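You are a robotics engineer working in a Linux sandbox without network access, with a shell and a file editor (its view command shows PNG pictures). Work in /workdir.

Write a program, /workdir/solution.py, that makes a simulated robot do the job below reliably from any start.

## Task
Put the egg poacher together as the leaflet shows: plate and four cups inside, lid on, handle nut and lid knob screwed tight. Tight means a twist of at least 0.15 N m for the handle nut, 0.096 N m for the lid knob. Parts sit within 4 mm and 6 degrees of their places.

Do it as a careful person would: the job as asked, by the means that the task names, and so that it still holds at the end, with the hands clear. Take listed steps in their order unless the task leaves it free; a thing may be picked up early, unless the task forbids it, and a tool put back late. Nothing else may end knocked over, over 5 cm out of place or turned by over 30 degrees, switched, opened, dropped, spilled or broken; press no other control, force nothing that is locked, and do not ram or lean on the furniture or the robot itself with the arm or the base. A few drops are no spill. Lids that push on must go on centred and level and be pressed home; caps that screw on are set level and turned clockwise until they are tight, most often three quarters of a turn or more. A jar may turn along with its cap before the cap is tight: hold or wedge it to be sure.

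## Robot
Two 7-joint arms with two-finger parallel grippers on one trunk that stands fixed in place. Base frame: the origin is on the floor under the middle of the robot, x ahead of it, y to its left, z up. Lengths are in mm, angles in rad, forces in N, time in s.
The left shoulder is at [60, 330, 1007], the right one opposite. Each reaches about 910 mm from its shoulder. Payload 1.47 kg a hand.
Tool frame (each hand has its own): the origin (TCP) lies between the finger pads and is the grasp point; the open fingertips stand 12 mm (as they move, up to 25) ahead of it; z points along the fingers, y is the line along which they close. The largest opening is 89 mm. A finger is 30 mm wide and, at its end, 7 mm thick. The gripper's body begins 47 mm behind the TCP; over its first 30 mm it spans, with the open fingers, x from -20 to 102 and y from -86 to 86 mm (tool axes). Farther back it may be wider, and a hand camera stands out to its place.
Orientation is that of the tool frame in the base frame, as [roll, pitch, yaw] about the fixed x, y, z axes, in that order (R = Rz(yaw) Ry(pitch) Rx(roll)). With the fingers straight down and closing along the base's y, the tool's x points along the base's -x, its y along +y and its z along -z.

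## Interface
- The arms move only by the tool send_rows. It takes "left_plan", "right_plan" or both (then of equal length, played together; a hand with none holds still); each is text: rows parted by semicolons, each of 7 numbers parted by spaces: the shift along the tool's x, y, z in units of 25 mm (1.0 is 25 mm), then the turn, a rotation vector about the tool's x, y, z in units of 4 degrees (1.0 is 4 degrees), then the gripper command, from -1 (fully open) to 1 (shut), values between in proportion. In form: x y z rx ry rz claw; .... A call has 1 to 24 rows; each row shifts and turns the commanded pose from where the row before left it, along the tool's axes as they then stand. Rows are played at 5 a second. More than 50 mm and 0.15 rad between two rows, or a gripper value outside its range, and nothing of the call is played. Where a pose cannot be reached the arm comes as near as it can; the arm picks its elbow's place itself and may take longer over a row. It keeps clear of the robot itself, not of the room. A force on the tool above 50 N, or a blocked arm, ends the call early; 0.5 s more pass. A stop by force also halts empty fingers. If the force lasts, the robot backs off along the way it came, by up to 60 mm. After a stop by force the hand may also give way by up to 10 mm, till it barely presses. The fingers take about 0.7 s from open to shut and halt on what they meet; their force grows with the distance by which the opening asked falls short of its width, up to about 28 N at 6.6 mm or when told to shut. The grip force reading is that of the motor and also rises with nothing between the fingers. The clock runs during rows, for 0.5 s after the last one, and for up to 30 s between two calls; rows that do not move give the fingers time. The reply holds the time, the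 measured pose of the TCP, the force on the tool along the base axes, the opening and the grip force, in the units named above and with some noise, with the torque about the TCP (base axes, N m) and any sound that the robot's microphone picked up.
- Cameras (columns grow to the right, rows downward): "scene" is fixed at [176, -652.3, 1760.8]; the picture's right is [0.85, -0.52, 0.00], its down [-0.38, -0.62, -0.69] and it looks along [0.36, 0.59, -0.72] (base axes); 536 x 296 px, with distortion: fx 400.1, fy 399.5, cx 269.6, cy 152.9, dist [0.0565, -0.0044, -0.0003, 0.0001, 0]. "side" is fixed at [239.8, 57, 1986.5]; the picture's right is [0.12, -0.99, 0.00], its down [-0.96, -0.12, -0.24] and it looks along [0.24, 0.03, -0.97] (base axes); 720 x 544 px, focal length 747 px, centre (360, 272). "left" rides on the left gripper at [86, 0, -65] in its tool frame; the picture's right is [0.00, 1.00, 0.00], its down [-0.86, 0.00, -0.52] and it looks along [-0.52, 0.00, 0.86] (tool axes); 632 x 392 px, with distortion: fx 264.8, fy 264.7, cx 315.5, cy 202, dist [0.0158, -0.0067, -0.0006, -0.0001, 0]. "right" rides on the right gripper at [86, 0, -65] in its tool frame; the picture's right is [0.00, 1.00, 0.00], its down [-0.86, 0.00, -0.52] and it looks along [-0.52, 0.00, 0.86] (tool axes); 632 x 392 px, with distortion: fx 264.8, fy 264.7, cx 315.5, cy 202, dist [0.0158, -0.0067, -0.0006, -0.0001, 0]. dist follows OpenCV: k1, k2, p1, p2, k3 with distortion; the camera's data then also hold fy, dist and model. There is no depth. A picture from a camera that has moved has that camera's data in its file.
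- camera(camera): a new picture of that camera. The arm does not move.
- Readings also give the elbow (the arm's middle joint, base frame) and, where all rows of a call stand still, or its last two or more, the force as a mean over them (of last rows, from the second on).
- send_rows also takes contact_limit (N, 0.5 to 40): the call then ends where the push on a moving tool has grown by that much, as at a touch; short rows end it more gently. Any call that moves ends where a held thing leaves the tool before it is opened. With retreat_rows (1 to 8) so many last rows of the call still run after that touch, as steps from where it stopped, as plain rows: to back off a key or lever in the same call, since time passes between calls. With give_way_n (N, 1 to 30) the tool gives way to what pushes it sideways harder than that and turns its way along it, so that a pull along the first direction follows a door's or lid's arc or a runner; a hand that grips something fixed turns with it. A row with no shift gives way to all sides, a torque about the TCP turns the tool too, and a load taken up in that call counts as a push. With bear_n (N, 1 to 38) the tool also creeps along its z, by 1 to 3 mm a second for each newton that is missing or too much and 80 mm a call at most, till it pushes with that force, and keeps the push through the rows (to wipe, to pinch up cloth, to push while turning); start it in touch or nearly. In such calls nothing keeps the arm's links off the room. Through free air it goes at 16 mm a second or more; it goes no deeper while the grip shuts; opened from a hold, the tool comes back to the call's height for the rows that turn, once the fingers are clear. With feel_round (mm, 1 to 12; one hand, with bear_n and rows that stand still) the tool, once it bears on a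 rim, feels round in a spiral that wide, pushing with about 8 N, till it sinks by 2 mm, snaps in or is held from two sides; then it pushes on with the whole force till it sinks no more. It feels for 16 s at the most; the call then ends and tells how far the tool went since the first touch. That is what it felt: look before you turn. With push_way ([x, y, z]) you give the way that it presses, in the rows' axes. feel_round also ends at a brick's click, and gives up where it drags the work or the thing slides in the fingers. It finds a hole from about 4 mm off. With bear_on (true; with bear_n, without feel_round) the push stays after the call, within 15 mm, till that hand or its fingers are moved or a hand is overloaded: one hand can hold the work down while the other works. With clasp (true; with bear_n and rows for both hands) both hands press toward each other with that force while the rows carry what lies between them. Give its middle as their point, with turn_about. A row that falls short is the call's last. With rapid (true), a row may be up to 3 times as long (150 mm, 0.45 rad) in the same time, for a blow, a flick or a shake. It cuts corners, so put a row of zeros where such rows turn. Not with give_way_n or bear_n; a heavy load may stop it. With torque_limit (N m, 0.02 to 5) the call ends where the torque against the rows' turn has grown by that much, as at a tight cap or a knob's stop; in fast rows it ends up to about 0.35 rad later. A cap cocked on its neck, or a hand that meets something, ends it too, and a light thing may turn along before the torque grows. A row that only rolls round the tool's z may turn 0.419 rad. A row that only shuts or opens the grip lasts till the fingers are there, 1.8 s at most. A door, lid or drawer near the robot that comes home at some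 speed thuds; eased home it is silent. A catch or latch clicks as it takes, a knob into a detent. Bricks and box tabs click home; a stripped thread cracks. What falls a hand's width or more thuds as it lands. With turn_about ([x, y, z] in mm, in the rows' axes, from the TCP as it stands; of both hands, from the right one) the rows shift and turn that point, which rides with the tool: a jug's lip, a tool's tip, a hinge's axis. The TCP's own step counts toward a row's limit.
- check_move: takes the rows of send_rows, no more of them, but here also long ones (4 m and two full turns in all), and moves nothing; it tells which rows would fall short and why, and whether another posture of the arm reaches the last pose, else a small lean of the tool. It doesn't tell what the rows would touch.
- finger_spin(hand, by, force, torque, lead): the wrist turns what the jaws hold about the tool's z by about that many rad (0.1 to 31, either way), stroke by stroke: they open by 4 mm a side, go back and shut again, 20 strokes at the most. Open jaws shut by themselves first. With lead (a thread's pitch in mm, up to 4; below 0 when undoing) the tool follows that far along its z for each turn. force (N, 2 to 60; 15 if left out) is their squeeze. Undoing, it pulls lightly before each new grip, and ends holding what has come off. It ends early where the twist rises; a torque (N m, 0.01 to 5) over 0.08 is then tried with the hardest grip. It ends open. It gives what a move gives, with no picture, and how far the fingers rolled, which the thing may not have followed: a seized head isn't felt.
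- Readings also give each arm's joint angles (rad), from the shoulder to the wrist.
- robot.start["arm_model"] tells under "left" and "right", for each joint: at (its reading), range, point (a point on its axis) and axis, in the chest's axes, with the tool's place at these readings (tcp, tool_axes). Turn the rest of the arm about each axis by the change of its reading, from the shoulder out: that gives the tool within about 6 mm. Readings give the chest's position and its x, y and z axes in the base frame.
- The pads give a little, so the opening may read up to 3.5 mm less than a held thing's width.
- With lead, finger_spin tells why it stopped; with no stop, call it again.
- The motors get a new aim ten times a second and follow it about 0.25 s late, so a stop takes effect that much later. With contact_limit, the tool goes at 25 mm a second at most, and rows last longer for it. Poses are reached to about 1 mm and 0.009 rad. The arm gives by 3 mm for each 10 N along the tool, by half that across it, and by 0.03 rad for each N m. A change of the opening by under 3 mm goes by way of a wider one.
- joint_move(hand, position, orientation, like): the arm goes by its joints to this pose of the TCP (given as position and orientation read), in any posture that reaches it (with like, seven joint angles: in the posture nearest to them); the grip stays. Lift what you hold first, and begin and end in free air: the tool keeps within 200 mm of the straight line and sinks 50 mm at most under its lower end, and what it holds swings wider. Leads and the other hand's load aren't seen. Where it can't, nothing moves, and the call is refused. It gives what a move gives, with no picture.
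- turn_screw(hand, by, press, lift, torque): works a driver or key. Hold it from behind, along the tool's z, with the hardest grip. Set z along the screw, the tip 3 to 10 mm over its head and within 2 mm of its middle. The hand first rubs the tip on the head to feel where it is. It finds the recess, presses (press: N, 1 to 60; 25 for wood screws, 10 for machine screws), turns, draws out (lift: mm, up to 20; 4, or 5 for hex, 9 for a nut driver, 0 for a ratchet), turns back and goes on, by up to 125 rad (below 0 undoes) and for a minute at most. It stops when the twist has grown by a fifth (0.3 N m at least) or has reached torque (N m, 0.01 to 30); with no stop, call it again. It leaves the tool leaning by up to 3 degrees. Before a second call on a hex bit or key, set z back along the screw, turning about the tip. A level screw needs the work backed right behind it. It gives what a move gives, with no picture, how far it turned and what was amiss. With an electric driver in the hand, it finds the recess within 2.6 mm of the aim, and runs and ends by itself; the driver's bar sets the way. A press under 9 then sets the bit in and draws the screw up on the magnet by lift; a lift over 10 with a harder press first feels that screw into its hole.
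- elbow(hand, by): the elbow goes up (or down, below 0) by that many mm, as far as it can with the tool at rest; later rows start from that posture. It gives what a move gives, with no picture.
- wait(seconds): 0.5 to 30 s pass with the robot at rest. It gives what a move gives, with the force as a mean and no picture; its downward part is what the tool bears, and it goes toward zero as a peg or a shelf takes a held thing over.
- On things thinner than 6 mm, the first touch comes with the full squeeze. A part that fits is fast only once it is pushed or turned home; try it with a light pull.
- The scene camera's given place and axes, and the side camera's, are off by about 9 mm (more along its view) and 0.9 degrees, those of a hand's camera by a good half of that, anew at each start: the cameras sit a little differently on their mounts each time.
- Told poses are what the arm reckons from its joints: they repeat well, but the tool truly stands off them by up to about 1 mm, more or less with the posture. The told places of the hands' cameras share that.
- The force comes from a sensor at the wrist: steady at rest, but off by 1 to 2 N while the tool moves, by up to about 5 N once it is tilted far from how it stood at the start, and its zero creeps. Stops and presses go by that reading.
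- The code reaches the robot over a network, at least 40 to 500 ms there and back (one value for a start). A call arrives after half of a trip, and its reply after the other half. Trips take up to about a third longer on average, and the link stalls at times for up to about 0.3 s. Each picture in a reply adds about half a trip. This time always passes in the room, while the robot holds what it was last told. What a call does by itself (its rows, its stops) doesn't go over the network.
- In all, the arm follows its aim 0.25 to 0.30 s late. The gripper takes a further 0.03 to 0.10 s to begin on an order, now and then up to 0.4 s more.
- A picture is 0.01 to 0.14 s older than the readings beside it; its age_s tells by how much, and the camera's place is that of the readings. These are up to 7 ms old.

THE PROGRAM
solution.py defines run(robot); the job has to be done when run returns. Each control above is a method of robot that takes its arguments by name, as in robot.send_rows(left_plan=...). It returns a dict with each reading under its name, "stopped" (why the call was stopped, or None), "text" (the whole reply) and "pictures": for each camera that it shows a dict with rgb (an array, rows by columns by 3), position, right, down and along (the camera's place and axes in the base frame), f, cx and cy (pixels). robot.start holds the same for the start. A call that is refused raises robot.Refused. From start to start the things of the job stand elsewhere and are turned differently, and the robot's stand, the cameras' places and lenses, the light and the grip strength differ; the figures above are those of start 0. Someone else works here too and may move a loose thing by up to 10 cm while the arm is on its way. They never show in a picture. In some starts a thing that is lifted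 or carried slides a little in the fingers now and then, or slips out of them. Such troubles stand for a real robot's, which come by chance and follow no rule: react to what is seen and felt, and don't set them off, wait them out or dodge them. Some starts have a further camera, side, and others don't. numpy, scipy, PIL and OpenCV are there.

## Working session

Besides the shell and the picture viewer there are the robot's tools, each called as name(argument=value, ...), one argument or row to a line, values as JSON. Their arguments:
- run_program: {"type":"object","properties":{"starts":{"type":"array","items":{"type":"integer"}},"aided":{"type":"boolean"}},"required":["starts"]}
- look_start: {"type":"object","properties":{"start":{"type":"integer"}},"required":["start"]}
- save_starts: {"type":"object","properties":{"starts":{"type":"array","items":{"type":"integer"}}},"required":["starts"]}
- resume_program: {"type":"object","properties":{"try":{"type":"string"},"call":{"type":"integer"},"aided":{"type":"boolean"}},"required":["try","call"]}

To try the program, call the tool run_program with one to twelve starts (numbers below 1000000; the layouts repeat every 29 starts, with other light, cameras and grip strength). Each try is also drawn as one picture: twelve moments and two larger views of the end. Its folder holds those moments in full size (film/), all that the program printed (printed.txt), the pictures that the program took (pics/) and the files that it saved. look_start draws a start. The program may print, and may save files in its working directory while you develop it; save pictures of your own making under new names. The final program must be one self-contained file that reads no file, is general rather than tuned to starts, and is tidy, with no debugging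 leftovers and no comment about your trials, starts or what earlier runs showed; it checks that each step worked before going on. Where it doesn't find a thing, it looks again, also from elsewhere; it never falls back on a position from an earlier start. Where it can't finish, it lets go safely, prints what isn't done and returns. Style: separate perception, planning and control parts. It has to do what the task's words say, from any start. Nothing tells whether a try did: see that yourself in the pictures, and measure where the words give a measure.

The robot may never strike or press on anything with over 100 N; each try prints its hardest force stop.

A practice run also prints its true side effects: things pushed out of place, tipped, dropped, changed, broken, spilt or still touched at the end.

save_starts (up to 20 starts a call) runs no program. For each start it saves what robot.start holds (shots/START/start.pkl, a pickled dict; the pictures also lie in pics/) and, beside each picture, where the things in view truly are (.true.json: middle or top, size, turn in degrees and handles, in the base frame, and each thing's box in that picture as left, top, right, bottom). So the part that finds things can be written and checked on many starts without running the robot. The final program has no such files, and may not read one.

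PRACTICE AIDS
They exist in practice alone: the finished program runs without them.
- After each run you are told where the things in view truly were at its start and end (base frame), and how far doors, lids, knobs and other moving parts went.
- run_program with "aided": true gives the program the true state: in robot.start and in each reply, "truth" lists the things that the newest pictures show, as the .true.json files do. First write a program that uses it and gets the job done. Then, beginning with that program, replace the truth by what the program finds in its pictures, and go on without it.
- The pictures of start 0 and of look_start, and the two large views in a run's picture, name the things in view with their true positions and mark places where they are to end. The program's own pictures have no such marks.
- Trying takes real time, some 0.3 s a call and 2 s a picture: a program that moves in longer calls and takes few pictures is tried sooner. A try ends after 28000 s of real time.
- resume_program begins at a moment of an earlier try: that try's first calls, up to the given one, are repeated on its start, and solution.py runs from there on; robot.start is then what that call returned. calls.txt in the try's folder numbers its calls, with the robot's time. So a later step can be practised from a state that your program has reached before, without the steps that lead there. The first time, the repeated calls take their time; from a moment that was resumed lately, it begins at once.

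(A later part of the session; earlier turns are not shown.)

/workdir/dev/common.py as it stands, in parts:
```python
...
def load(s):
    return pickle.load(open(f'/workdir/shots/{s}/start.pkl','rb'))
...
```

run_program(
  starts=[30,31,33,34,42,43,47,48,49,51,55,57],
  aided=true,
)

```text
start 30: the program ran to its end; ended at 1026 s after 602 calls; force stops 0; side effects: none; picture: runs/022_start30/film.png
truly, at the start (base frame, mm): pan handle middle [475.0, -188.0, 752.0], turned 132.0 degrees; cup plate middle [640.0, 298.0, 761.0], turned -90.0 degrees; egg cup middle [803.0, -70.0, 773.0], turned -70.0 degrees; egg cup middle [829.0, -161.0, 773.0], turned 31.0 degrees; egg cup middle [706.0, -117.0, 773.0], turned 83.0 degrees; egg cup middle [720.0, -197.0, 773.0], turned -8.0 degrees; poacher lid middle [749.0, 452.0, 776.0], turned -90.0 degrees; handle nut middle [500.0, 96.0, 747.0], turned 77.0 degrees; lid knob middle [613.0, 507.0, 765.0], turned -151.0 degrees; poacher pan middle [695.0, 79.0, 796.0], turned -90.0 degrees; blue prep board middle [695.0, 130.0, 751.0], turned -90.0 degrees
truly, at the end (base frame, mm): pan handle middle [496.0, -120.0, 751.0], turned -90.0 degrees; cup plate middle [640.0, 298.0, 761.0], turned -90.0 degrees; egg cup middle [803.0, -70.0, 773.0], turned -70.0 degrees; egg cup middle [829.0, -161.0, 773.0], turned 31.0 degrees; egg cup middle [641.0, -340.0, 763.0], turned 29.0 degrees; egg cup middle [499.0, -362.0, 763.0], turned -30.0 degrees; poacher lid middle [749.0, 452.0, 776.0], turned -90.0 degrees; handle nut middle [500.0, 96.0, 747.0], turned 77.0 degrees; lid knob middle [613.0, 507.0, 765.0], turned -151.0 degrees; poacher pan middle [676.0, 83.0, 796.0], turned -90.0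 degrees; blue prep board middle [695.0, 130.0, 751.0], turned -90.0 degrees
Trying again: the handle has shifted too far in the fingers.
Trying again: the handle has shifted too far in the fingers.
Trying again: the handle has shifted too far in the fingers.
Trying again: the handle has shifted too far in the fingers.
Trying again: the handle has shifted too far in the fingers.
Trying again: the handle has shifted too far in the fingers.
Trying again: the handle has shifted too far in the fingers.
Not fitted: handle, handle nut, plate, cup, cup, cup, cup, lid, lid knob; the handle has shifted too far in the fingers.

start 31: the program ran to its end; ended at 1298 s after 580 calls; force stops 0; side effects: none; picture: runs/022_start31/film.png
truly, at the start (base frame, mm): pan handle middle [500.0, -208.0, 770.0], turned -90.0 degrees; cup plate middle [540.0, 248.0, 761.0], turned -90.0 degrees; egg cup middle [613.0, -302.0, 773.0], turned -21.0 degrees; egg cup middle [734.0, -215.0, 773.0], turned 62.0 degrees; egg cup middle [422.0, -203.0, 763.0], turned -81.0 degrees; egg cup middle [410.0, -50.0, 765.0], turned 120.0 degrees; poacher lid middle [646.0, 467.0, 776.0], turned 8.0 degrees; handle nut middle [425.0, -122.0, 750.0], turned 66.0 degrees; lid knob middle [418.0, 480.0, 755.0], turned -53.0 degrees; poacher pan middle [595.0, 29.0, 796.0], turned -90.0 degrees; blue prep board middle [595.0, 80.0, 751.0], turned -90.0 degrees
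truly, at the end (base frame, mm): pan handle middle [592.0, -150.0, 820.0], turned -90.0 degrees; cup plate middle [593.0, 55.0, 811.0], turned -91.0 degrees; egg cup middle [628.0, 90.0, 800.0], turned -46.0 degrees; egg cup middle [558.0, 21.0, 800.0], turned 134.0 degrees; egg cup middle [558.0, 90.0, 800.0], turned 44.0 degrees; egg cup middle [627.0, 20.0, 800.0], turned -136.0 degrees; poacher lid middle [594.0, 54.0, 844.0], turned -58.0 degrees; handle nut middle [592.0, -73.0, 835.0], turned -103.0 degrees; lid knob middle [594.0, 54.0, 873.0], turned -147.0 degrees; poacher pan middle [593.0, 28.0, 796.0], turned -90.0 degrees; blue prep board middle [595.0, 80.0, 751.0], turned -90.0 degrees

start 33: the program ran to its end; ended at 1341 s after 625 calls; force stops 0; side effects: none; picture: runs/022_start33/film.png
truly, at the start (base frame, mm): pan handle middle [460.0, -271.0, 762.0], turned -12.0 degrees; cup plate middle [405.0, 215.0, 758.0], turned 91.0 degrees; egg cup middle [402.0, -95.0, 763.0], turned -74.0 degrees; egg cup middle [664.0, -322.0, 773.0], turned 171.0 degrees; egg cup middle [651.0, -233.0, 773.0], turned -123.0 degrees; egg cup middle [627.0, -421.0, 763.0], turned -57.0 degrees; poacher lid middle [642.0, 396.0, 776.0], turned -100.0 degrees; handle nut middle [436.0, -200.0, 750.0], turned 178.0 degrees; lid knob middle [473.0, 385.0, 765.0], turned -109.0 degrees; poacher pan middle [595.0, -21.0, 796.0], turned -90.0 degrees; blue prep board middle [595.0, 30.0, 751.0], turned -90.0 degrees
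truly, at the end (base frame, mm): pan handle middle [593.0, -199.0, 820.0], turned -90.0 degrees; cup plate middle [595.0, 6.0, 811.0], turned 91.0 degrees; egg cup middle [630.0, -28.0, 800.0], turned -133.0 degrees; egg cup middle [560.0, -29.0, 800.0], turned 136.0 degrees; egg cup middle [560.0, 39.0, 800.0], turned 44.0 degrees; egg cup middle [630.0, 41.0, 800.0], turned -45.0 degrees; poacher lid middle [595.0, 5.0, 844.0], turned -156.0 degrees; handle nut middle [593.0, -122.0, 835.0], turned 31.0 degrees; lid knob middle [595.0, 5.0, 873.0], turned -164.0 degrees; poacher pan middle [594.0, -21.0, 796.0], turned -90.0 degrees; blue prep board middle [595.0, 30.0, 751.0], turned -90.0 degrees
Trying again: joint_move was refused: it found no way there; nothing moved.

start 34: the program ran to its end; ended at 1803 s after 908 calls; force stops 0; side effects: none; picture: runs/022_start34/film.png
truly, at the start (base frame, mm): pan handle middle [545.0, -364.0, 769.0], turned -113.0 degrees; cup plate middle [590.0, 148.0, 761.0], turned -90.0 degrees; egg cup middle [753.0, -220.0, 773.0], turned -70.0 degrees; egg cup middle [459.0, -166.0, 763.0], turned 85.0 degrees; egg cup middle [643.0, -338.0, 773.0], turned -13.0 degrees; egg cup middle [848.0, -311.0, 763.0], turned 98.0 degrees; poacher lid middle [699.0, 302.0, 776.0], turned -90.0 degrees; handle nut middle [661.0, -456.0, 750.0], turned 17.0 degrees; lid knob middle [453.0, 258.0, 755.0], turned -164.0 degrees; poacher pan middle [645.0, -71.0, 796.0], turned -90.0 degrees; blue prep board middle [645.0, -20.0, 751.0], turned -90.0 degrees
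truly, at the end (base frame, mm): pan handle middle [640.0, -250.0, 820.0], turned -91.0 degrees; cup plate middle [645.0, -45.0, 811.0], turned -91.0 degrees; egg cup middle [680.0, -11.0, 800.0], turned -46.0 degrees; egg cup middle [609.0, -79.0, 800.0], turned 132.0 degrees; egg cup middle [680.0, -80.0, 800.0], turned -136.0 degrees; egg cup middle [611.0, -9.0, 800.0], turned 44.0 degrees; poacher lid middle [645.0, -44.0, 844.0], turned -155.0 degrees; handle nut middle [642.0, -173.0, 835.0], turned 168.0 degrees; lid knob middle [645.0, -44.0, 873.0], turned 100.0 degrees; poacher pan middle [643.0, -71.0, 796.0], turned -91.0 degrees; blue prep board middle [645.0, -20.0, 751.0], turned -90.0 degrees
Trying again: the handle has shifted too far in the fingers.
Trying again: the handle slipped out of the fingers.
Trying again: the handle has shifted too far in the fingers.
Trying again: the handle has shifted too far in the fingers.
Trying again: the handle has shifted too far in the fingers.
Trying again: the handle has shifted too far in the fingers.
Trying again: the handle has shifted too far in the fingers.

start 42: the program ran to its end; ended at 1333 s after 664 calls; force stops 0; side effects: none; picture: runs/022_start42/film.png
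truly, at the start (base frame, mm): pan handle middle [500.0, -297.0, 751.0], turned 94.0 degrees; cup plate middle [640.0, 198.0, 761.0], turned -90.0 degrees; egg cup middle [657.0, -354.0, 773.0], turned 97.0 degrees; egg cup middle [902.0, -256.0, 763.0], turned -153.0 degrees; egg cup middle [705.0, -240.0, 773.0], turned -80.0 degrees; egg cup middle [769.0, -409.0, 768.0], turned 2.0 degrees; poacher lid middle [727.0, 406.0, 776.0], turned -1.0 degrees; handle nut middle [519.0, -41.0, 747.0], turned 155.0 degrees; lid knob middle [559.0, 438.0, 765.0], turned -4.0 degrees; poacher pan middle [695.0, -21.0, 796.0], turned -90.0 degrees; blue prep board middle [695.0, 30.0, 751.0], turned -90.0 degrees
truly, at the end (base frame, mm): pan handle middle [653.0, -199.0, 820.0], turned -91.0 degrees; cup plate middle [655.0, 6.0, 811.0], turned -90.0 degrees; egg cup middle [619.0, -28.0, 800.0], turned 134.0 degrees; egg cup middle [689.0, -29.0, 800.0], turned -136.0 degrees; egg cup middle [689.0, 41.0, 800.0], turned -46.0 degrees; egg cup middle [620.0, 41.0, 800.0], turned 45.0 degrees; poacher lid middle [655.0, 5.0, 844.0], turned -67.0 degrees; handle nut middle [653.0, -122.0, 835.0], turned 121.0 degrees; lid knob middle [655.0, 5.0, 873.0], turned -70.0 degrees; poacher pan middle [654.0, -20.0, 796.0], turned -90.0 degrees; blue prep board middle [695.0, 30.0, 751.0], turned -90.0 degrees

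start 43: the program ran to its end; ended at 1752 s after 949 calls; force stops 0; side effects: none; picture: runs/022_start43/film.png
truly, at the start (base frame, mm): pan handle middle [536.0, -256.0, 760.0], turned -154.0 degrees; cup plate middle [640.0, 248.0, 761.0], turned -90.0 degrees; egg cup middle [764.0, -151.0, 773.0], turned -9.0 degrees; egg cup middle [867.0, -255.0, 767.0], turned 56.0 degrees; egg cup middle [673.0, -185.0, 773.0], turned 159.0 degrees; egg cup middle [721.0, -361.0, 763.0], turned -4.0 degrees; poacher lid middle [587.0, 516.0, 772.0], turned -91.0 degrees; handle nut middle [552.0, -97.0, 757.0], turned 41.0 degrees; lid knob middle [507.0, 370.0, 755.0], turned 165.0 degrees; poacher pan middle [695.0, 29.0, 796.0], turned -90.0 degrees; blue prep board middle [695.0, 80.0, 751.0], turned -90.0 degrees
truly, at the end (base frame, mm): pan handle middle [666.0, -150.0, 820.0], turned -93.0 degrees; cup plate middle [676.0, 55.0, 811.0], turned -92.0 degrees; egg cup middle [639.0, 22.0, 800.0], turned 133.0 degrees; egg cup middle [644.0, 91.0, 800.0], turned 42.0 degrees; egg cup middle [712.0, 88.0, 800.0], turned -47.0 degrees; egg cup middle [710.0, 19.0, 800.0], turned -138.0 degrees; poacher lid middle [676.0, 55.0, 844.0], turned -151.0 degrees; handle nut middle [669.0, -73.0, 835.0], turned 10.0 degrees; lid knob middle [676.0, 55.0, 873.0], turned 106.0 degrees; poacher pan middle [674.0, 29.0, 796.0], turned -93.0 degrees; blue prep board middle [695.0, 80.0, 751.0], turned -90.0 degrees
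Trying again: the handle is not where it was.
Trying again: the handle has shifted too far in the fingers.
Trying again: the handle has shifted too far in the fingers.
Trying again: the handle has shifted too far in the fingers.
Trying again: the handle has shifted too far in the fingers.
Trying again: the handle has shifted too far in the fingers.
Trying again: the handle has shifted too far in the fingers.

start 47: the program ran to its end; ended at 838 s after 506 calls; force stops 0; side effects: none; picture: runs/022_start47/film.png
truly, at the start (base frame, mm): pan handle middle [516.0, -344.0, 751.0], turned 85.0 degrees; cup plate middle [640.0, 198.0, 761.0], turned -90.0 degrees; egg cup middle [715.0, -240.0, 773.0], turned -87.0 degrees; egg cup middle [703.0, -420.0, 763.0], turned -69.0 degrees; egg cup middle [497.0, -62.0, 763.0], turned -137.0 degrees; egg cup middle [895.0, -281.0, 763.0], turned -35.0 degrees; poacher lid middle [749.0, 352.0, 776.0], turned -90.0 degrees; handle nut middle [554.0, -205.0, 757.0], turned -62.0 degrees; lid knob middle [576.0, 526.0, 755.0], turned 16.0 degrees; poacher pan middle [695.0, -21.0, 796.0], turned -90.0 degrees; blue prep board middle [695.0, 30.0, 751.0], turned -90.0 degrees
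truly, at the end (base frame, mm): pan handle middle [495.0, -279.0, 751.0], turned -90.0 degrees; cup plate middle [640.0, 198.0, 761.0], turned -90.0 degrees; egg cup middle [715.0, -240.0, 773.0], turned -87.0 degrees; egg cup middle [703.0, -420.0, 763.0], turned -69.0 degrees; egg cup middle [497.0, -62.0, 763.0], turned -137.0 degrees; egg cup middle [895.0, -281.0, 763.0], turned -35.0 degrees; poacher lid middle [749.0, 352.0, 776.0], turned -90.0 degrees; handle nut middle [554.0, -205.0, 757.0], turned -62.0 degrees; lid knob middle [576.0, 526.0, 755.0], turned 16.0 degrees; poacher pan middle [657.0, -20.0, 796.0], turned -90.0 degrees; blue prep board middle [695.0, 30.0, 751.0], turned -90.0 degrees
Trying again: the handle slipped out of the fingers.
Trying again: the handle has shifted too far in the fingers.
Trying again: the handle has shifted too far in the fingers.
Trying again: the handle has shifted too far in the fingers.
Trying again: the handle has shifted too far in the fingers.
Trying again: the handle has shifted too far in the fingers.
Trying again: the handle has shifted too far in the fingers.
Not fitted: handle, handle nut, plate, cup, cup, cup, cup, lid, lid knob; the handle has shifted too far in the fingers.

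start 48: the program ran to its end; ended at 1133 s after 593 calls; force stops 0; side effects: none; picture: runs/022_start48/film.png
truly, at the start (base frame, mm): pan handle middle [399.0, -188.0, 753.0], turned -105.0 degrees; cup plate middle [540.0, 248.0, 761.0], turned -90.0 degrees; egg cup middle [518.0, -202.0, 773.0], turned 3.0 degrees; egg cup middle [775.0, -242.0, 763.0], turned 13.0 degrees; egg cup middle [638.0, -215.0, 773.0], turned 26.0 degrees; egg cup middle [521.0, -314.0, 773.0], turned -142.0 degrees; poacher lid middle [594.0, 499.0, 776.0], turned -6.0 degrees; handle nut middle [405.0, 214.0, 747.0], turned -170.0 degrees; lid knob middle [455.0, 482.0, 765.0], turned -34.0 degrees; poacher pan middle [595.0, 29.0, 796.0], turned -90.0 degrees; blue prep board middle [595.0, 80.0, 751.0], turned -90.0 degrees
truly, at the end (base frame, mm): pan handle middle [592.0, -151.0, 820.0], turned -91.0 degrees; cup plate middle [594.0, 54.0, 811.0], turned -91.0 degrees; egg cup middle [629.0, 19.0, 800.0], turned -136.0 degrees; egg cup middle [559.0, 19.0, 800.0], turned 135.0 degrees; egg cup middle [560.0, 89.0, 800.0], turned 45.0 degrees; egg cup middle [629.0, 88.0, 800.0], turned -45.0 degrees; poacher lid middle [595.0, 54.0, 844.0], turned -91.0 degrees; handle nut middle [593.0, -74.0, 835.0], turned 143.0 degrees; lid knob middle [595.0, 54.0, 873.0], turned -123.0 degrees; poacher pan middle [593.0, 28.0, 796.0], turned -90.0 degrees; blue prep board middle [595.0, 80.0, 751.0], turned -90.0 degrees

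start 49: the program ran to its end; ended at 1286 s after 669 calls; force stops 0; side effects: none; picture: runs/022_start49/film.png
truly, at the start (base frame, mm): pan handle middle [597.0, -322.0, 762.0], turned -119.0 degrees; cup plate middle [456.0, 206.0, 758.0], turned 175.0 degrees; egg cup middle [816.0, -234.0, 763.0], turned -144.0 degrees; egg cup middle [758.0, -366.0, 773.0], turned -80.0 degrees; egg cup middle [457.0, -1.0, 765.0], turned 97.0 degrees; egg cup middle [460.0, -87.0, 763.0], turned 124.0 degrees; poacher lid middle [699.0, 352.0, 776.0], turned -90.0 degrees; handle nut middle [779.0, -158.0, 757.0], turned -60.0 degrees; lid knob middle [502.0, 359.0, 765.0], turned 167.0 degrees; poacher pan middle [645.0, -21.0, 796.0], turned -90.0 degrees; blue prep board middle [645.0, 30.0, 751.0], turned -90.0 degrees
truly, at the end (base frame, mm): pan handle middle [643.0, -200.0, 820.0], turned -91.0 degrees; cup plate middle [646.0, 6.0, 811.0], turned 179.0 degrees; egg cup middle [681.0, 40.0, 800.0], turned -46.0 degrees; egg cup middle [680.0, -29.0, 800.0], turned -136.0 degrees; egg cup middle [610.0, -28.0, 800.0], turned 134.0 degrees; egg cup middle [612.0, 41.0, 800.0], turned 43.0 degrees; poacher lid middle [646.0, 6.0, 844.0], turned -143.0 degrees; handle nut middle [644.0, -122.0, 835.0], turned -103.0 degrees; lid knob middle [646.0, 6.0, 873.0], turned 118.0 degrees; poacher pan middle [644.0, -21.0, 796.0], turned -90.0 degrees; blue prep board middle [645.0, 30.0, 751.0], turned -90.0 degrees
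Trying again: the handle slipped out of the fingers.
Trying again: the lid knob slipped out of the fingers.

start 51: the program ran to its end; ended at 1532 s after 680 calls; force stops 0; side effects: none; picture: runs/022_start51/film.png
truly, at the start (base frame, mm): pan handle middle [411.0, -302.0, 753.0], turned 99.0 degrees; cup plate middle [403.0, 237.0, 758.0], turned 4.0 degrees; egg cup middle [703.0, -170.0, 773.0], turned -70.0 degrees; egg cup middle [787.0, -262.0, 763.0], turned -174.0 degrees; egg cup middle [578.0, -205.0, 773.0], turned -159.0 degrees; egg cup middle [579.0, -424.0, 763.0], turned 8.0 degrees; poacher lid middle [627.0, 266.0, 776.0], turned -84.0 degrees; handle nut middle [430.0, -28.0, 747.0], turned 60.0 degrees; lid knob middle [473.0, 376.0, 765.0], turned 33.0 degrees; poacher pan middle [595.0, -21.0, 796.0], turned -90.0 degrees; blue prep board middle [595.0, 30.0, 751.0], turned -90.0 degrees
truly, at the end (base frame, mm): pan handle middle [592.0, -200.0, 820.0], turned -91.0 degrees; cup plate middle [596.0, 5.0, 811.0], turned -1.0 degrees; egg cup middle [630.0, -30.0, 800.0], turned -136.0 degrees; egg cup middle [560.0, -29.0, 800.0], turned 129.0 degrees; egg cup middle [630.0, 39.0, 800.0], turned -45.0 degrees; egg cup middle [562.0, 39.0, 800.0], turned 44.0 degrees; poacher lid middle [596.0, 4.0, 844.0], turned -154.0 degrees; handle nut middle [593.0, -123.0, 835.0], turned 59.0 degrees; lid knob middle [596.0, 4.0, 873.0], turned -34.0 degrees; poacher pan middle [595.0, -22.0, 796.0], turned -91.0 degrees; blue prep board middle [595.0, 30.0, 751.0], turned -90.0 degrees
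Trying again: the cup is not where it was.

start 55: the program ran to its end; ended at 625 s after 351 calls; force stops 0; side effects: none; picture: runs/022_start55/film.png
truly, at the start (base frame, mm): pan handle middle [486.0, -315.0, 760.0], turned -179.0 degrees; cup plate middle [590.0, 48.0, 761.0], turned -90.0 degrees; egg cup middle [461.0, -227.0, 763.0], turned -17.0 degrees; egg cup middle [830.0, -452.0, 763.0], turned -121.0 degrees; egg cup middle [651.0, -343.0, 773.0], turned -17.0 degrees; egg cup middle [466.0, -439.0, 763.0], turned -111.0 degrees; poacher lid middle [699.0, 202.0, 776.0], turned -90.0 degrees; handle nut middle [742.0, -472.0, 757.0], turned -129.0 degrees; lid knob middle [591.0, 318.0, 756.0], turned -32.0 degrees; poacher pan middle [645.0, -171.0, 796.0], turned -90.0 degrees; blue prep board middle [645.0, -120.0, 751.0], turned -90.0 degrees
truly, at the end (base frame, mm): pan handle middle [619.0, -517.0, 761.0], turned 179.0 degrees; cup plate middle [590.0, 48.0, 761.0], turned -90.0 degrees; egg cup middle [461.0, -227.0, 763.0], turned -17.0 degrees; egg cup middle [830.0, -452.0, 763.0], turned -121.0 degrees; egg cup middle [440.0, -100.0, 763.0], turned 59.0 degrees; egg cup middle [466.0, -439.0, 763.0], turned -111.0 degrees; poacher lid middle [699.0, 202.0, 776.0], turned -90.0 degrees; handle nut middle [742.0, -472.0, 757.0], turned -129.0 degrees; lid knob middle [591.0, 318.0, 756.0], turned -32.0 degrees; poacher pan middle [645.0, -171.0, 796.0], turned -90.0 degrees; blue prep board middle [645.0, -120.0, 751.0], turned -90.0 degrees
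Trying again: the handle has shifted too far in the fingers.
Trying again: the handle has shifted too far in the fingers.
Trying again: the handle has shifted too far in the fingers.
Trying again: the handle has shifted too far in the fingers.
Trying again: the handle has shifted too far in the fingers.
Trying again: the handle has shifted too far in the fingers.
Trying again: the handle has shifted too far in the fingers.
Not fitted: handle, handle nut, plate, cup, cup, cup, cup, lid, lid knob; the handle has shifted too far in the fingers.

start 57: the program ran to its end; ended at 1273 s after 641 calls; force stops 0; side effects: none; picture: runs/022_start57/film.png
truly, at the start (base frame, mm): pan handle middle [410.0, -10.0, 752.0], turned -90.0 degrees; cup plate middle [413.0, 286.0, 759.0], turned -60.0 degrees; egg cup middle [584.0, -425.0, 763.0], turned 29.0 degrees; egg cup middle [483.0, -243.0, 773.0], turned 53.0 degrees; egg cup middle [416.0, -154.0, 763.0], turned -18.0 degrees; egg cup middle [716.0, -308.0, 773.0], turned 148.0 degrees; poacher lid middle [649.0, 352.0, 776.0], turned -90.0 degrees; handle nut middle [458.0, -22.0, 757.0], turned 131.0 degrees; lid knob middle [501.0, 521.0, 755.0], turned 151.0 degrees; poacher pan middle [595.0, -21.0, 796.0], turned -90.0 degrees; blue prep board middle [595.0, 30.0, 751.0], turned -90.0 degrees
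truly, at the end (base frame, mm): pan handle middle [592.0, -200.0, 820.0], turned -91.0 degrees; cup plate middle [595.0, 5.0, 811.0], turned -90.0 degrees; egg cup middle [630.0, -30.0, 800.0], turned -135.0 degrees; egg cup middle [560.0, -30.0, 800.0], turned 135.0 degrees; egg cup middle [629.0, 40.0, 800.0], turned -43.0 degrees; egg cup middle [561.0, 41.0, 800.0], turned 46.0 degrees; poacher lid middle [595.0, 6.0, 844.0], turned -152.0 degrees; handle nut middle [593.0, -123.0, 835.0], turned 75.0 degrees; lid knob middle [595.0, 6.0, 873.0], turned -117.0 degrees; poacher pan middle [594.0, -21.0, 796.0], turned -91.0 degrees; blue prep board middle [595.0, 30.0, 751.0], turned -90.0 degrees
Trying again: the handle has shifted too far in the fingers.
Trying again: the cup has shifted too far in the fingers.
```

```bash
cd /workdir; grep -n -B9 -m2 "shifted too far" runs/022_start55/log.txt | cut -c1-210; echo; grep -n -B6 -m1 "shifted too far" runs/022_start47/log.txt | cut -c1-210; echo; grep -n -B5 -m1 "shifted too far" runs/022_start30/log.txt | cut -c1-210; grep -h "strokes" runs/022_start*/log.txt | cut -c10-200
```

```text
24-  60/ 18    . send_rows {'contact_limit': 3} row 16 (right hand): touch   p [ 440.7 -100.4  784.2] F [0.2, 0.1, 0.3] Tz 0.01 op 57.1
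25-  63/ 18 ===== _fit step handle t=142
26-  63/ 18 locate handle
27-  72/ 21   = refind handle fit [ 562.6 -314.1  769.3] y-179 t23.6 s0.49 n1017 ch[0.2 0.2 0.8][-2.1 -0.6 -0.4] c0.66 | err [-0.5 -0.4  0.6] y-179 t23  
28-  72/ 21 grasp handle <right c1.4 gap12 w26 g[ 0.  -0.4 19.3] lean0 tw84 -> [ 644.5 -273.9  819.6] y-90 t0.0>
29-  75/ 22   = track handle fit [ 562.5 -315.1  769.2] y-179 t23.6 s0.48 n295 ch[-0.1 -0.7  0. ][-0.   0.1 -0.2] c0.61 | err [-0.6 -1.1  0.6] y-179 t23  
30-  77/ 23   = track handle fit [ 562.6 -315.   769.2] y-179 t23.6 s0.49 n216 ch[0.1 0.3 0. ][ 0.   0.1 -0.2] c0.56 | err [-0.4 -0.8  0.7] y-179 t23  
31-  80/ 23  = grasp  op 26.0 local [-0.1  0.  -0.4] 
32-  84/ 24   = track handle fit [ 643.7 -273.2  860. ] y-90 t0.6 s0.31 n100 ch[0.  0.1 0. ][ 0. -0. -0.] c0.01 | err [ 0.1 -0.7  0.3] y-90 t1  
33:  84/ 24  TROUBLE the handle has shifted too far in the fingers
--
36-  88/ 24    . send_rows {'contact_limit': 3} row 16 (right hand): touch   p [ 698.3 -519.9  781.8] F [-0.1, 0.1, 0.2] Tz 0.0 op 26.0
37-  90/ 24 locate handle
38-  99/ 27   = refind handle fit [ 697.7 -520.4  762.1] y-179 t16.0 s0.50 n1019 ch[ 0.2 -3.   0.2][-3.5 -0.   1.4] c0.74 | err [-0.8 -1.3  1. ] y-179 t17  
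39- 109/ 30  = refind_assembly  fit [ 644.9 -145.8  750.3] y-90 t0.0 s0.45 n2254 ch[0.1 0.1 0.2][0. 0. 0.] | err [-0.1 -0.1  0.3] y-90 t0  
40- 109/ 30 grasp handle <right c2.5 gap20 w26 g[ 0.  -0.4 22.9] lean0 tw84 -> [ 644.7 -273.8  819.8] y-90 t0.0>
41- 112/ 31   = track handle fit [ 697.9 -520.4  762. ] y-179 t16.0 s0.58 n343 ch[ 0.2 -0.   0. ][0.  0.1 0. ] c0.66 | err [-0.7 -1.4  1. ] y-179 t17  
42- 114/ 32   = track handle fit [ 697.8 -520.8  762. ] y-178 t16.0 s0.56 n257 ch[-0.1 -0.5  0. ][0.  0.  0.1] c0.67 | err [-0.7 -1.9  1.1] y-179 t17  
43- 119/ 32  = grasp  op 26.0 local [-0.1 -0.  -0.2] 
44- 123/ 33   = track handle fit [ 645.  -273.1  858.7] y-90 t0.4 s0.34 n109 ch[ 0.3 -0.1  0.2][ 0.  -0.3  0. ] c0.04 | err [-0.2 -0.6  1.2] y-90 t1  
45: 123/ 33  TROUBLE the handle has shifted too far in the fingers

44- 126/ 34  = refind_assembly  fit [658.2   5.7 749.4] y-90 t0.0 s0.39 n2129 ch[ 0.1 -0.1  0.1][-0.  -0.  -0.1] | err [ 1.2  0.4 -0.6] y-90 t0  
45- 126/ 34 grasp handle <right c3.0 gap12 w26 g[ 0.  -0.4 22.9] lean0 tw71 -> [ 658.2 -122.3  818.9] y-90 t0.0>
46- 129/ 35   = track handle fit [ 495.8 -202.7  750.5] y-90 t14.1 s0.48 n302 ch[-0.  -0.6  0. ][ 0.  -0.  -0.2] c0.52 | err [ 0.2 -1.3  0.4] y-90 t17  
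47- 131/ 36   = track handle fit [ 495.8 -202.7  750.7] y-91 t14.1 s0.44 n224 ch[-0.2  0.1  0. ][ 0.1 -0.  -0.1] c0.46 | err [-0.  -1.2  0.5] y-90 t17  
48- 134/ 36  = grasp  op 26.4 local [-0.6 -0.  -0. ] 
49- 138/ 37   = track handle fit [ 657.5 -121.3  859.1] y-90 t1.9 s0.25 n111 ch[-0.1  0.1 -0.5][-0.   1.7 -0. ] c0.00 | err [ 0.7 -0.8 -1.6] y-89 t2  
50: 138/ 37  TROUBLE the handle has shifted too far in the fingers

60- 173/ 39 grasp handle <right c3.6 gap12 w26 g[ 0.  -0.4 22.9] lean0 tw63 -> [677.3 -17.6 819.7] y-90 t0.0>
61- 176/ 40   = track handle fit [501.3 -61.9 752. ] y120 t18.4 s0.50 n300 ch[-1.  -0.6  0. ][-0.  -0.   0.3] c0.68 | err [0.1 1.  0.9] y120 t17  
62- 178/ 41   = track handle fit [501.3 -61.9 752. ] y120 t18.4 s0.47 n226 ch[-0.2 -0.1  0. ][0.  0.  0.2] c0.60 | err [-0.1  0.9  0.9] y120 t17  
63- 184/ 41  = grasp  op 25.9 local [ 0.1 -0.  -0. ] 
64- 189/ 42   = track handle fit [677.2 -15.6 859.1] y-90 t0.4 s0.32 n109 ch[ 0.7 -0.   0.3][ 0.  0. -0.] c0.03 | err [ 1.4  0.9 -0.5] y-90 t2  
65: 189/ 42  TROUBLE the handle has shifted too far in the fingers
   strokes 13@15 21@23 25@28 15@29 3@29 -13@29 22@29
   strokes 1@-48 1@-39 1@-29 9@-19 15@-9 24@0 24@0
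   strokes 11@15 28@25 20@28 17@28 9@28 -11@28 26@29
   strokes 2@-39 2@-29 8@-19 16@-9 26@-1 27@0
   strokes 18@17 25@21 12@22 -1@22 -6@21 33@25
   strokes 3@-48 3@-38 1@-28 8@-18 17@-9 24@0 28@0
   strokes 23@15 34@24 12@25 9@25 -1@25 13@25 27@28
   strokes 0@-43 2@-33 5@-23 12@-14 16@-4 26@1 23@1
   strokes 3@8 -6@8 15@14 22@22 26@26 18@27
   strokes 2@-45 0@-35 4@-25 11@-15 17@-5 30@1 36@1
   strokes 18@14 7@14 -3@14 11@14 13@21 13@21 13@22 -2@22 -5@22 22@22 15@22 7@22 0@22 21@22
   strokes -1@-45 2@-35 4@-25 11@-15 17@-6 23@1 22@1
   strokes 18@17 31@26 15@27 12@27 6@27 8@27 34@28
   strokes 6@-21 13@-11 17@-1 22@1 18@0
   strokes 5@3 15@12 20@20 38@28 33@29
   strokes 1@-41 1@-31 6@-22 13@-12 17@-2 17@0 31@0
   strokes 24@17 38@25 24@29
   strokes 2@-37 3@-27 9@-17 15@-7 24@0 27@0
```

```bash
cd /workdir; grep -n -B7 -A3 "TROUBLE the cup" runs/022_start57/log.txt runs/022_start51/log.txt | cut -d: -f2- | cut -c25-230; grep -B8 -A8 "TROUBLE joint" runs/022_start33/log.txt | cut -c1-250; cat dev/parts/10_view.py | sed -n 1,95p
```

```text
-127- 402/ 91 locate cup
-128- 412/ 94   = refind cup fit [ 584.3 -425.4  740.4] y120 t0.0 s0.55 n729 ch[ 0.  -0.1  0.1][ 0.  -0.  -0.6] c0.89 | err [ 0.2 -0.4  0.4] y29 t0  
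-129- 412/ 94 grasp cup <right c0.9 gap20 w57.6 g[-1.5 -0.4 44.4] lean5 tw107 -> [629.6 -30.3 777.6] y-45 t0.3>
-130- 415/ 95   = track cup fit [ 583.9 -425.6  740.4] y119 t0.0 s0.58 n250 ch[-0.3 -0.2 -0. ][ 0.  -0.  -0.2] c0.96 | err [-0.1 -0.5  0.4] y29 t0  
-131- 417/ 96   = track cup fit [ 583.8 -425.4  740.4] y119 t0.0 s0.54 n253 ch[-0.1  0.2 -0. ][-0.   0.  -0.1] c0.93 | err [-0.2 -0.3  0.4] y29 t0  
-132- 422/ 96  = grasp  op 55.9 local [-0.2 -0.1  0.1] 
-133- 427/ 97   = track cup fit [629.9 -30.1 814. ] y-44 t2.6 s0.16 n216 ch[0.8 0.1 0.1][ 0.  -2.5 -0. ] c0.68 | err [ 2.3 -1.3 -4.1] y-135 t11  
e cup has shifted too far in the fingers
-135- 428/ 97  = putting_down  [380.  -20.  739.8] y-150 t0.0  
-136- 428/ 97 put_down right cup [380.  -20.  739.8] y-150 t0.0
 touch   p [381.1 -18.5 783.5] F [0.2, -0.2, 0.3] Tz -0.01 op 54.3

-129- 407/ 85  = _check cup  misfit [ 0.4 -0.2  0.6] 
-130- 408/ 85 ===== _fit step cup t=932
-131- 408/ 85 locate cup
-132- 417/ 88   = refind cup fit [ 786.8 -261.1  740.3] y-85 t0.0 s0.56 n710 ch[-0.   0.1  0.1][-0.  -0.   1.6] c0.75 | err [-0.2  0.8  0.3] y-174 t0  
-133- 417/ 88  = parking  <right c0.6 gap20 w57.6 g[ 1.2 -2.8 44.2] lean10 tw-44 -> [380.  -20.  740.1] y-120 t0.0>  
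-134- 417/ 88 grasp cup <right c0.6 gap20 w57.6 g[ 1.2 -2.8 44.2] lean10 tw-44 -> [380.  -20.  740.1] y-120 t0.0>
-135- 420/ 89   = track cup fit [ 784.3 -257.8  740.3] y-86 t0.0 s0.06 n255 ch[-2.6  3.4 -0. ][-0.   0.  -0.4] c0.03 | err [ 1.3 54.2  0.3] y-174 t0  
e cup is not where it was
-137- 421/ 89 locate cup
-138- 430/ 92   = refind cup fit [ 783.2 -311.1  740. ] y-85 t0.0 s0.55 n746 ch[ 0.  0. -0.][-0.   0.  -2.3] c0.76 | err [0.2 0.8 0. ] y-174 t0  12s
-139- 439/ 95   = refind cup fit [ 783.  -311.2  740.1] y-84 t0.0 s0.56 n714 ch[0.  0.1 0. ][-0.  -0.   0.4] c0.75 | err [-0.   0.8  0.1] y-174 t0  
 341/ 73 ===== _fit step cup t=771
 341/ 73 locate cup
 351/ 76   = refind cup fit [ 651.8 -233.7  750.1] y-33 t0.0 s0.61 n690 ch[-0.1  0.   0.2][-0.  -0.  -0.2] c0.79 | err [ 0.8 -0.7  0.1] y-123 t0  
 351/ 76 grasp cup <right c1.1 gap12 w57.6 g[ 0.   0.4 44.5] lean0 tw13 -> [629.6  40.5 777.3] y46 t0.0>
 354/ 77   = track cup fit [ 651.5 -233.8  750.1] y-33 t0.0 s0.60 n250 ch[-0.3 -0.1  0. ][ 0.   0.  -0.1] c0.88 | err [ 0.5 -0.8  0.1] y-123 t0  
 356/ 78   = track cup fit [ 651.4 -233.8  750.1] y-33 t0.1 s0.56 n249 ch[-0.  -0.1  0. ][ 0.   0.  -0.1] c0.89 | err [ 0.5 -0.9  0.1] y-123 t0  
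 359/ 78  = grasp  op 56.0 local [-0.   0.1 -0.2] 
 361/ 78    CHECK right hand would fall short: row 13, 14 (row 13: joint 1 at its end (1 is at the shoulder); short by 7.0 mm and 0.035 rad; another posture of the arm reaches the last pose)
 362/ 78  TROUBLE joint_move was refused: it found no way there; nothing moved
 363/ 78  = putting_down  [ 500.  -440.   739.5] y0 t0.0  
 363/ 78 put_down right cup [ 500.  -440.   739.5] y0 t0.0
 366/ 78    . send_rows {'contact_limit': 3} row 15 (right hand): touch   p [ 500.5 -439.7  784.2] F [-0.5, -0.6, 1.0] Tz 0.02 op 56.0
 368/ 78 locate cup
 379/ 81   = refind cup fit [ 664.8 -322.4  750.2] y-100 t0.0 s0.57 n722 ch[0.  0.2 0.2][-0.   0.  -0.7] c0.91 | err [ 0.8 -0.4  0.2] y171 t0  
 388/ 84  = refind_assembly  fit [595.1   5.  750.5] y-90 t0.4 s0.46 n4052 ch[ 0.2 -0.2  0.1][-0.   0.  -0.4] | err [0.8 0.8 0.6] y-90 t0  
 388/ 84 grasp cup <right c0.3 gap20 w57.6 g[-0.  -0.4 44.5] lean0 tw15 -> [561.6 -30.1 777.5] y-134 t0.0>
 391/ 85   = track cup fit [ 664.9 -322.5  750.2] y-99 t0.0 s0.59 n251 ch[ 0.1 -0.1  0. ][-0.   0.   0.5] c0.97 | err [ 0.9 -0.5  0.2] y171 t0  
# ======================================================================================
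# Perception
# ======================================================================================

def pose_from(change):
    return Pose(change[:3], rotation(change[3:6]))


class View:
    """A hand camera's picture with the place it was taken from."""

    def __init__(self, picture, opening, mount=np.zeros(6)):
        self.rgb = cv2.GaussianBlur(picture["rgb"].astype(np.float32), (0, 0), 0.7)
        self.focal = np.array([picture["f"], picture.get("fy", picture["f"])])
        self.centre = np.array([picture["cx"], picture["cy"]])
        self.distortion = np.array(picture.get("dist", np.zeros(5)), float)
        axes = np.array([picture["right"], picture["down"], picture["along"]]).T
        self.told = Pose(picture["position"], Rotation.from_matrix(axes).as_matrix())
        self.tool, self.opening = self.told @ CAMERA_ON_TOOL.inverse(), opening
        self.screen, self._fields = None, {}
        self.remount(mount)

    def remount(self, mount):
        """Applies the camera's measured offset from its told place."""
        self.camera = self.told @ pose_from(mount)
        self.clear = np.ones(self.rgb.shape[:2], np.uint8)
        for corners in finger_outlines(self.opening):
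            cv2.fillConvexPoly(self.clear, cv2.convexHull(np.int32(self.project(self.tool @ corners))), 0)
        self.clear = cv2.erode(self.clear, np.ones((7, 7), np.uint8), borderValue=0)

    def project(self, points, camera=None):
        camera = camera or self.camera
        local = (points - camera.p) @ camera.R
        x, y = np.moveaxis(np.clip(local[..., :2] / np.maximum(local[..., 2:], 1), -1.6, 1.6), -1, 0)
        k1, k2, p1, p2, k3 = self.distortion
        r2 = x * x + y * y
        gain = 1 + r2 * (k1 + r2 * (k2 + r2 * k3))
        return self.centre + self.focal * np.stack([x * gain + 2 * p1 * x * y + p2 * (r2 + 2 * x * x),
                                                    y * gain + 2 * p2 * x * y + p1 * (r2 + 2 * y * y)], -1)

    def sample(self, image, pixels):
        """Values at pixel positions; zero outside the picture."""
        grid = np.float32(pixels).reshape(len(pixels), -1, 2)
        return cv2.remap(image, grid, None, cv2.INTER_LINEAR).reshape(pixels.shape[:-1] + image.shape[2:])

    def shows(self, pixels):
        return self.sample(self.clear, pixels) > 0

    def behind(self, screen):
        """The same view, knowing what stands in the way."""
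        twin = copy.copy(self)
        twin.screen = screen
        return twin

    def sees(self, points):
        hidden = self.screen.hides(points, self.camera.p) if self.screen else np.False_
        return self.shows(self.project(points)) & ~hidden

    def across(self, points, tangents):
        """The pixels of edge points, and the picture's unit normals to the edge there."""
        pixels = self.project(points)
        along = unit(self.project(points + 0.5 * tangents) - pixels)
        return pixels, along[..., ::-1] * [1, -1]

    def profiles(self, pixels, normals, offsets):
        """Colours along the normals, averaged over three pixels of the edge."""
        line = pixels[:, None] + offsets[:, None] * normals[:, None]
        along = normals[:, None, ::-1] * [-1, 1]
        return sum(self.sample(self.rgb, line + k * along) for k in (-1, 0, 1)) / 3

    def edge_field(self, blur):
        if blur not in self._fields:
            self._fields[blur] = widened(self.edge_field(0), blur) if blur else thin_edges(self.rgb)
        return self._fields[blur]


def thin_edges(rgb):
    """Edges of any contrast, as vectors of twice their normal's angle."""
    root = np.sqrt(rgb + 10)
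    du, dv = (cv2.Sobel(root, -1, *order) / 8 for order in ((1, 0), (0, 1)))
    uu, vv, uv = ((a * b).sum(2) for a, b in ((du, du), (dv, dv), (du, dv)))
    power = uu + vv
    crest = power / (cv2.dilate(power, np.ones((3, 3))) + 1e-9)
    weight = crest / (power + 0.01 + 4 * np.median(np.append(power[power > 0], 0)))
    return np.float32(np.dstack([(uu - vv) * weight, 2 * uv * weight]))


def widened(field, blur):
    return cv2.GaussianBlur(field, (0, 0), blur) * np.float32(np.hypot(1, blur))


def doubled(normals):
    return np.float32(np.stack([normals[:, 0] ** 2 - normals[:, 1] ** 2, 2 * normals.prod(1)], -1))
```

```bash
cd /workdir; grep -c CHECK runs/022_start*/log.txt | tr '\n' ' '; grep -h CHECK runs/022_start*/log.txt | cut -c14-200; python3 - <<'E'
import pickle,glob,numpy as np
for f in sorted(glob.glob('runs/022_start33/state*.pkl'),key=lambda f:int(f.split('state')[1][:-4])):
    r=pickle.load(open(f,'rb'))['readings']; print(f[-7:-4],np.round(r['right_joint angles'],1),np.round(r['left_joint angles'],1))
print(r['arm_model']['right']['range'],r['arm_model']['left']['range'])
E
sed -n 1,111p dev/parts/11_fit.py
```

```text
runs/022_start30/log.txt:1 runs/022_start31/log.txt:0 runs/022_start33/log.txt:2 runs/022_start34/log.txt:1 runs/022_start42/log.txt:1 runs/022_start43/log.txt:1 runs/022_start47/log.txt:0 runs/022_start48/log.txt:0 runs/022_start49/log.txt:0 runs/022_start51/log.txt:0 runs/022_start55/log.txt:0 runs/022_start57/log.txt:0 HECK right hand would fall short: row 12 (row 12: joint 1 at its end (1 is at the shoulder); short by 30.0 mm and 0.035 rad; another posture of the arm reaches the last pose)
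HECK right hand would fall short: row 13, 14 (row 13: joint 1 at its end (1 is at the shoulder); short by 7.0 mm and 0.035 rad; another posture of the arm reaches the last pose)
HECK right hand would fall short: row 10, 11, 12 (row 10: joint 1 at its end (1 is at the shoulder); short by 3.0 mm and 0.122 rad; another posture of the arm reaches the last pose)
HECK left hand would fall short: row 9, 10 (row 9: joint 1 at its end (1 is at the shoulder); short by 3.0 mm and 0.017 rad; another posture of the arm reaches the last pose)
ECK left hand would fall short: row 13 (row 13: joint 1 at its end (1 is at the shoulder); short by 25.0 mm and 0.035 rad; another posture of the arm reaches the last pose)
HECK left hand would fall short: row 11, 12, 13, 14 (row 11: joint 1 at its end (1 is at the shoulder); short by 9.0 mm and 0.07 rad; another posture of the arm reaches the last pose)
e27 [-0.6 -0.3  0.   2.2  0.   1.3 -0.5] [ 0.3 -0.4 -0.7  2.2 -0.3  1.3 -0.3]
e38 [ 0.4  0.2 -0.   2.1  0.   0.6  1.5] [ 0.3 -0.4 -0.7  2.2 -0.3  1.3 -0.3]
e94 [-0.  -0.4 -0.4  2.2 -0.2  1.3 -0.4] [ 1.4  0.8 -1.   1.5  0.8  1.   1.6]
228 [ 2.3 -1.1 -1.5  2.  -1.2  1.2 -0.8] [ 0.9 -0.9 -1.   2.1 -0.7  1.6  0.1]
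281 [ 1.  -1.  -1.   2.1 -0.8  1.7  0.2] [ 0.6  0.3 -0.   1.9 -0.   0.6 -1.5]
341 [ 2.9 -1.2 -1.7  1.3 -1.2  1.5 -1.5] [-0.  -0.4 -0.4  2.2 -0.2  1.3 -0.4]
418 [ 2.8 -0.8 -2.   1.7 -0.8  1.2  2.6] [-0.  -0.4 -0.4  2.2 -0.2  1.3 -0.4]
460 [ 0.5  0.9  0.1  1.1 -0.1  1.2  1.6] [-0.  -0.4 -0.4  2.2 -0.2  1.3 -0.4]
501 [ 0.8  0.6 -0.3  1.5  0.2  1.1  2. ] [-0.  -0.4 -0.4  2.2 -0.2  1.3 -0.4]
558 [ 0.5 -0.6 -0.8  2.2 -0.4  1.4 -0.1] [ 0.6  0.3 -0.   1.9  0.   0.7 -1.6]
[[-3.05433, 3.05433], [-2.02458, 2.05949], [-3.05433, 3.05433], [-0.05236, 3.15905], [-3.05433, 3.05433], [-1.65806, 3.10669], [-3.05433, 3.05433]] [[-3.05433, 3.05433], [-2.02458, 2.05949], [-3.05433, 3.05433], [-0.05236, 3.15905], [-3.05433, 3.05433], [-1.65806, 3.10669], [-3.05433, 3.05433]]
CHANCE_MATCH = 0.12


def edge_scores(view, points, tangents, shifts, blur):
    """How well edge points lie on the picture's edges, for each set of pixel shifts; 1 at best."""
    pixels, normals = view.across(points, tangents)
    return np.einsum("hnk,nk->hn", view.sample(view.edge_field(blur), np.float32(pixels) + shifts), doubled(normals))


def visible_edges(views, shape, pose):
    """For each view that shows some of the shape's edges: the view, their points and their tangents."""
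    for view in views:
        points, tangents = shape.edges(pose.inverse() @ view.camera.p)
        shown = view.sees(pose @ points) if len(points) else []
        if sum(shown) > 3:
            yield view, pose @ points[shown], tangents[shown] @ pose.R.T


def match(views, shape, pose, blur=0):
    """The share of the shape's edge points that the views show at that pose, and how many there are."""
    scores = [edge_scores(*seen, np.zeros((1, 1, 2)), blur)[0] for seen in visible_edges(views, shape, pose)]
    count = sum(len(s) for s in scores) + 10
    return sum(s.sum() for s in scores) / count, count


def evidence(score, count):
    """How many more edge points are matched than by chance."""
    return (score - CHANCE_MATCH) * count


def nearest_edges(view, points, tangents, reach):
    """Which edge points have an edge of the picture near them, with its pixel and normal."""
    pixels, normals = view.across(points, tangents)
    offsets = np.arange(-reach - 0.5, reach + 0.6, 0.5)
    colours = view.profiles(pixels, normals, offsets)
    step = norm(colours[:, 2:] - colours[:, :-2])
    peaks = np.zeros_like(step)
    peaks[:, 1:-1] = step[:, 1:-1] * (step[:, 1:-1] >= np.maximum(step[:, 2:], step[:, :-2]))
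    index = (np.sqrt(peaks) / (1 + (offsets[1:-1] / (0.6 * reach)) ** 2)).argmax(1)
    good = peaks[np.arange(len(index)), index] > 4
    found = pixels + (0.5 * refined_peaks(step, index) - reach)[:, None] * normals
    return points[good], found[good], normals[good]


class Fit:
    """Fits a shape to the edges in some views, starting from a guessed pose.

    `spread` tells how unsure the guess is: three shifts (mm) and three turns (degrees) along
    and about the axes of `frame`, which is by default level and at the shape's middle.
    """

    def __init__(self, views, shape, guess, spread, frame=None):
        self.views, self.shape, self.guess = views, shape, guess
        self.frame = frame or Pose(guess @ shape.middle)
        self.spread = np.maximum(spread, 0.01) * np.repeat([1, DEG], 3)
        self.change = np.zeros(6)
        self.score, self.count = 0.0, 0

    def _motion(self, change):
        return self.frame @ pose_from(change) @ self.frame.inverse()

    pose = property(lambda self: self._motion(self.change) @ self.guess)
    evidence = property(lambda self: evidence(self.score, self.count))

    def _take_best(self, steps, blur):
        """Makes the best of these changes, and gives them all, ranked."""
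        total, self.count = np.zeros(len(steps)), 10
        undo = self._motion(self.change).inverse()
        nudges = [self._motion(self.change + 1e-3 * d) @ undo for d in np.eye(6)]
        for view, points, tangents in visible_edges(self.views, self.shape, self.pose):
            slopes = np.array([view.project(nudge @ points) for nudge in nudges]) - view.project(points)
            shifts = np.tensordot(np.float32(steps), np.float32(slopes / 1e-3), 1)
            total += edge_scores(view, points, tangents, shifts, blur).sum(1)
            self.count += len(points)
        order = np.argsort(0.002 * (((self.change + steps) / self.spread) ** 2).sum(1) - total / self.count)
        self.change, self.score = self.change + steps[order[0]], total[order[0]] / self.count
        return steps[order]

    def scan(self, axes=(0, 1), blur=1, count=25):
        """Tries a lattice of changes in those components, out to twice their spread."""
        steps = np.zeros((count ** len(axes), 6))
        steps[:, axes] = list(itertools.product(np.linspace(-2, 2, count), repeat=len(axes)))
        self._take_best(steps * self.spread, blur)
        return self

    def search(self, blurs=(2, 1, 1, 0), tries=400):
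        """Tries random changes, ever closer round the best ones and on ever sharper edges."""
        random, factor = np.random.default_rng(0), np.diag(self.spread)
        for blur in blurs:
            steps = random.standard_normal((tries, 6)) @ factor.T
            steps[0] = 0
            best = self._take_best(steps, blur)[:tries // 16]
            best = (best - best[0]) / self.spread
            factor = self.spread[:, None] * np.linalg.cholesky(0.6 * best.T @ best / len(best) + 1e-3 * np.eye(6))
        return self

    def polish(self, reaches=(2.5, 2.0)):
        """Draws the shape onto the nearest edges, to a fraction of a pixel."""
        for reach in reaches:
            undo = self._motion(self.change).inverse()
            seen = [(view, *nearest_edges(view, points, tangents, reach))
                    for view, points, tangents in visible_edges(self.views, self.shape, self.pose)]

            def misses(change):
                motion = self._motion(change) @ undo
                return np.concatenate([np.zeros(0)] + [((view.project(motion @ points) - found) * normals).sum(1)
                                                       for view, points, found, normals in seen]) / 2

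            self.change = robust_solution(misses, self.change, self.spread, reach / 8, rounds=3)
        self.score, self.count = match(self.views, self.shape, self.pose)
        return self
```

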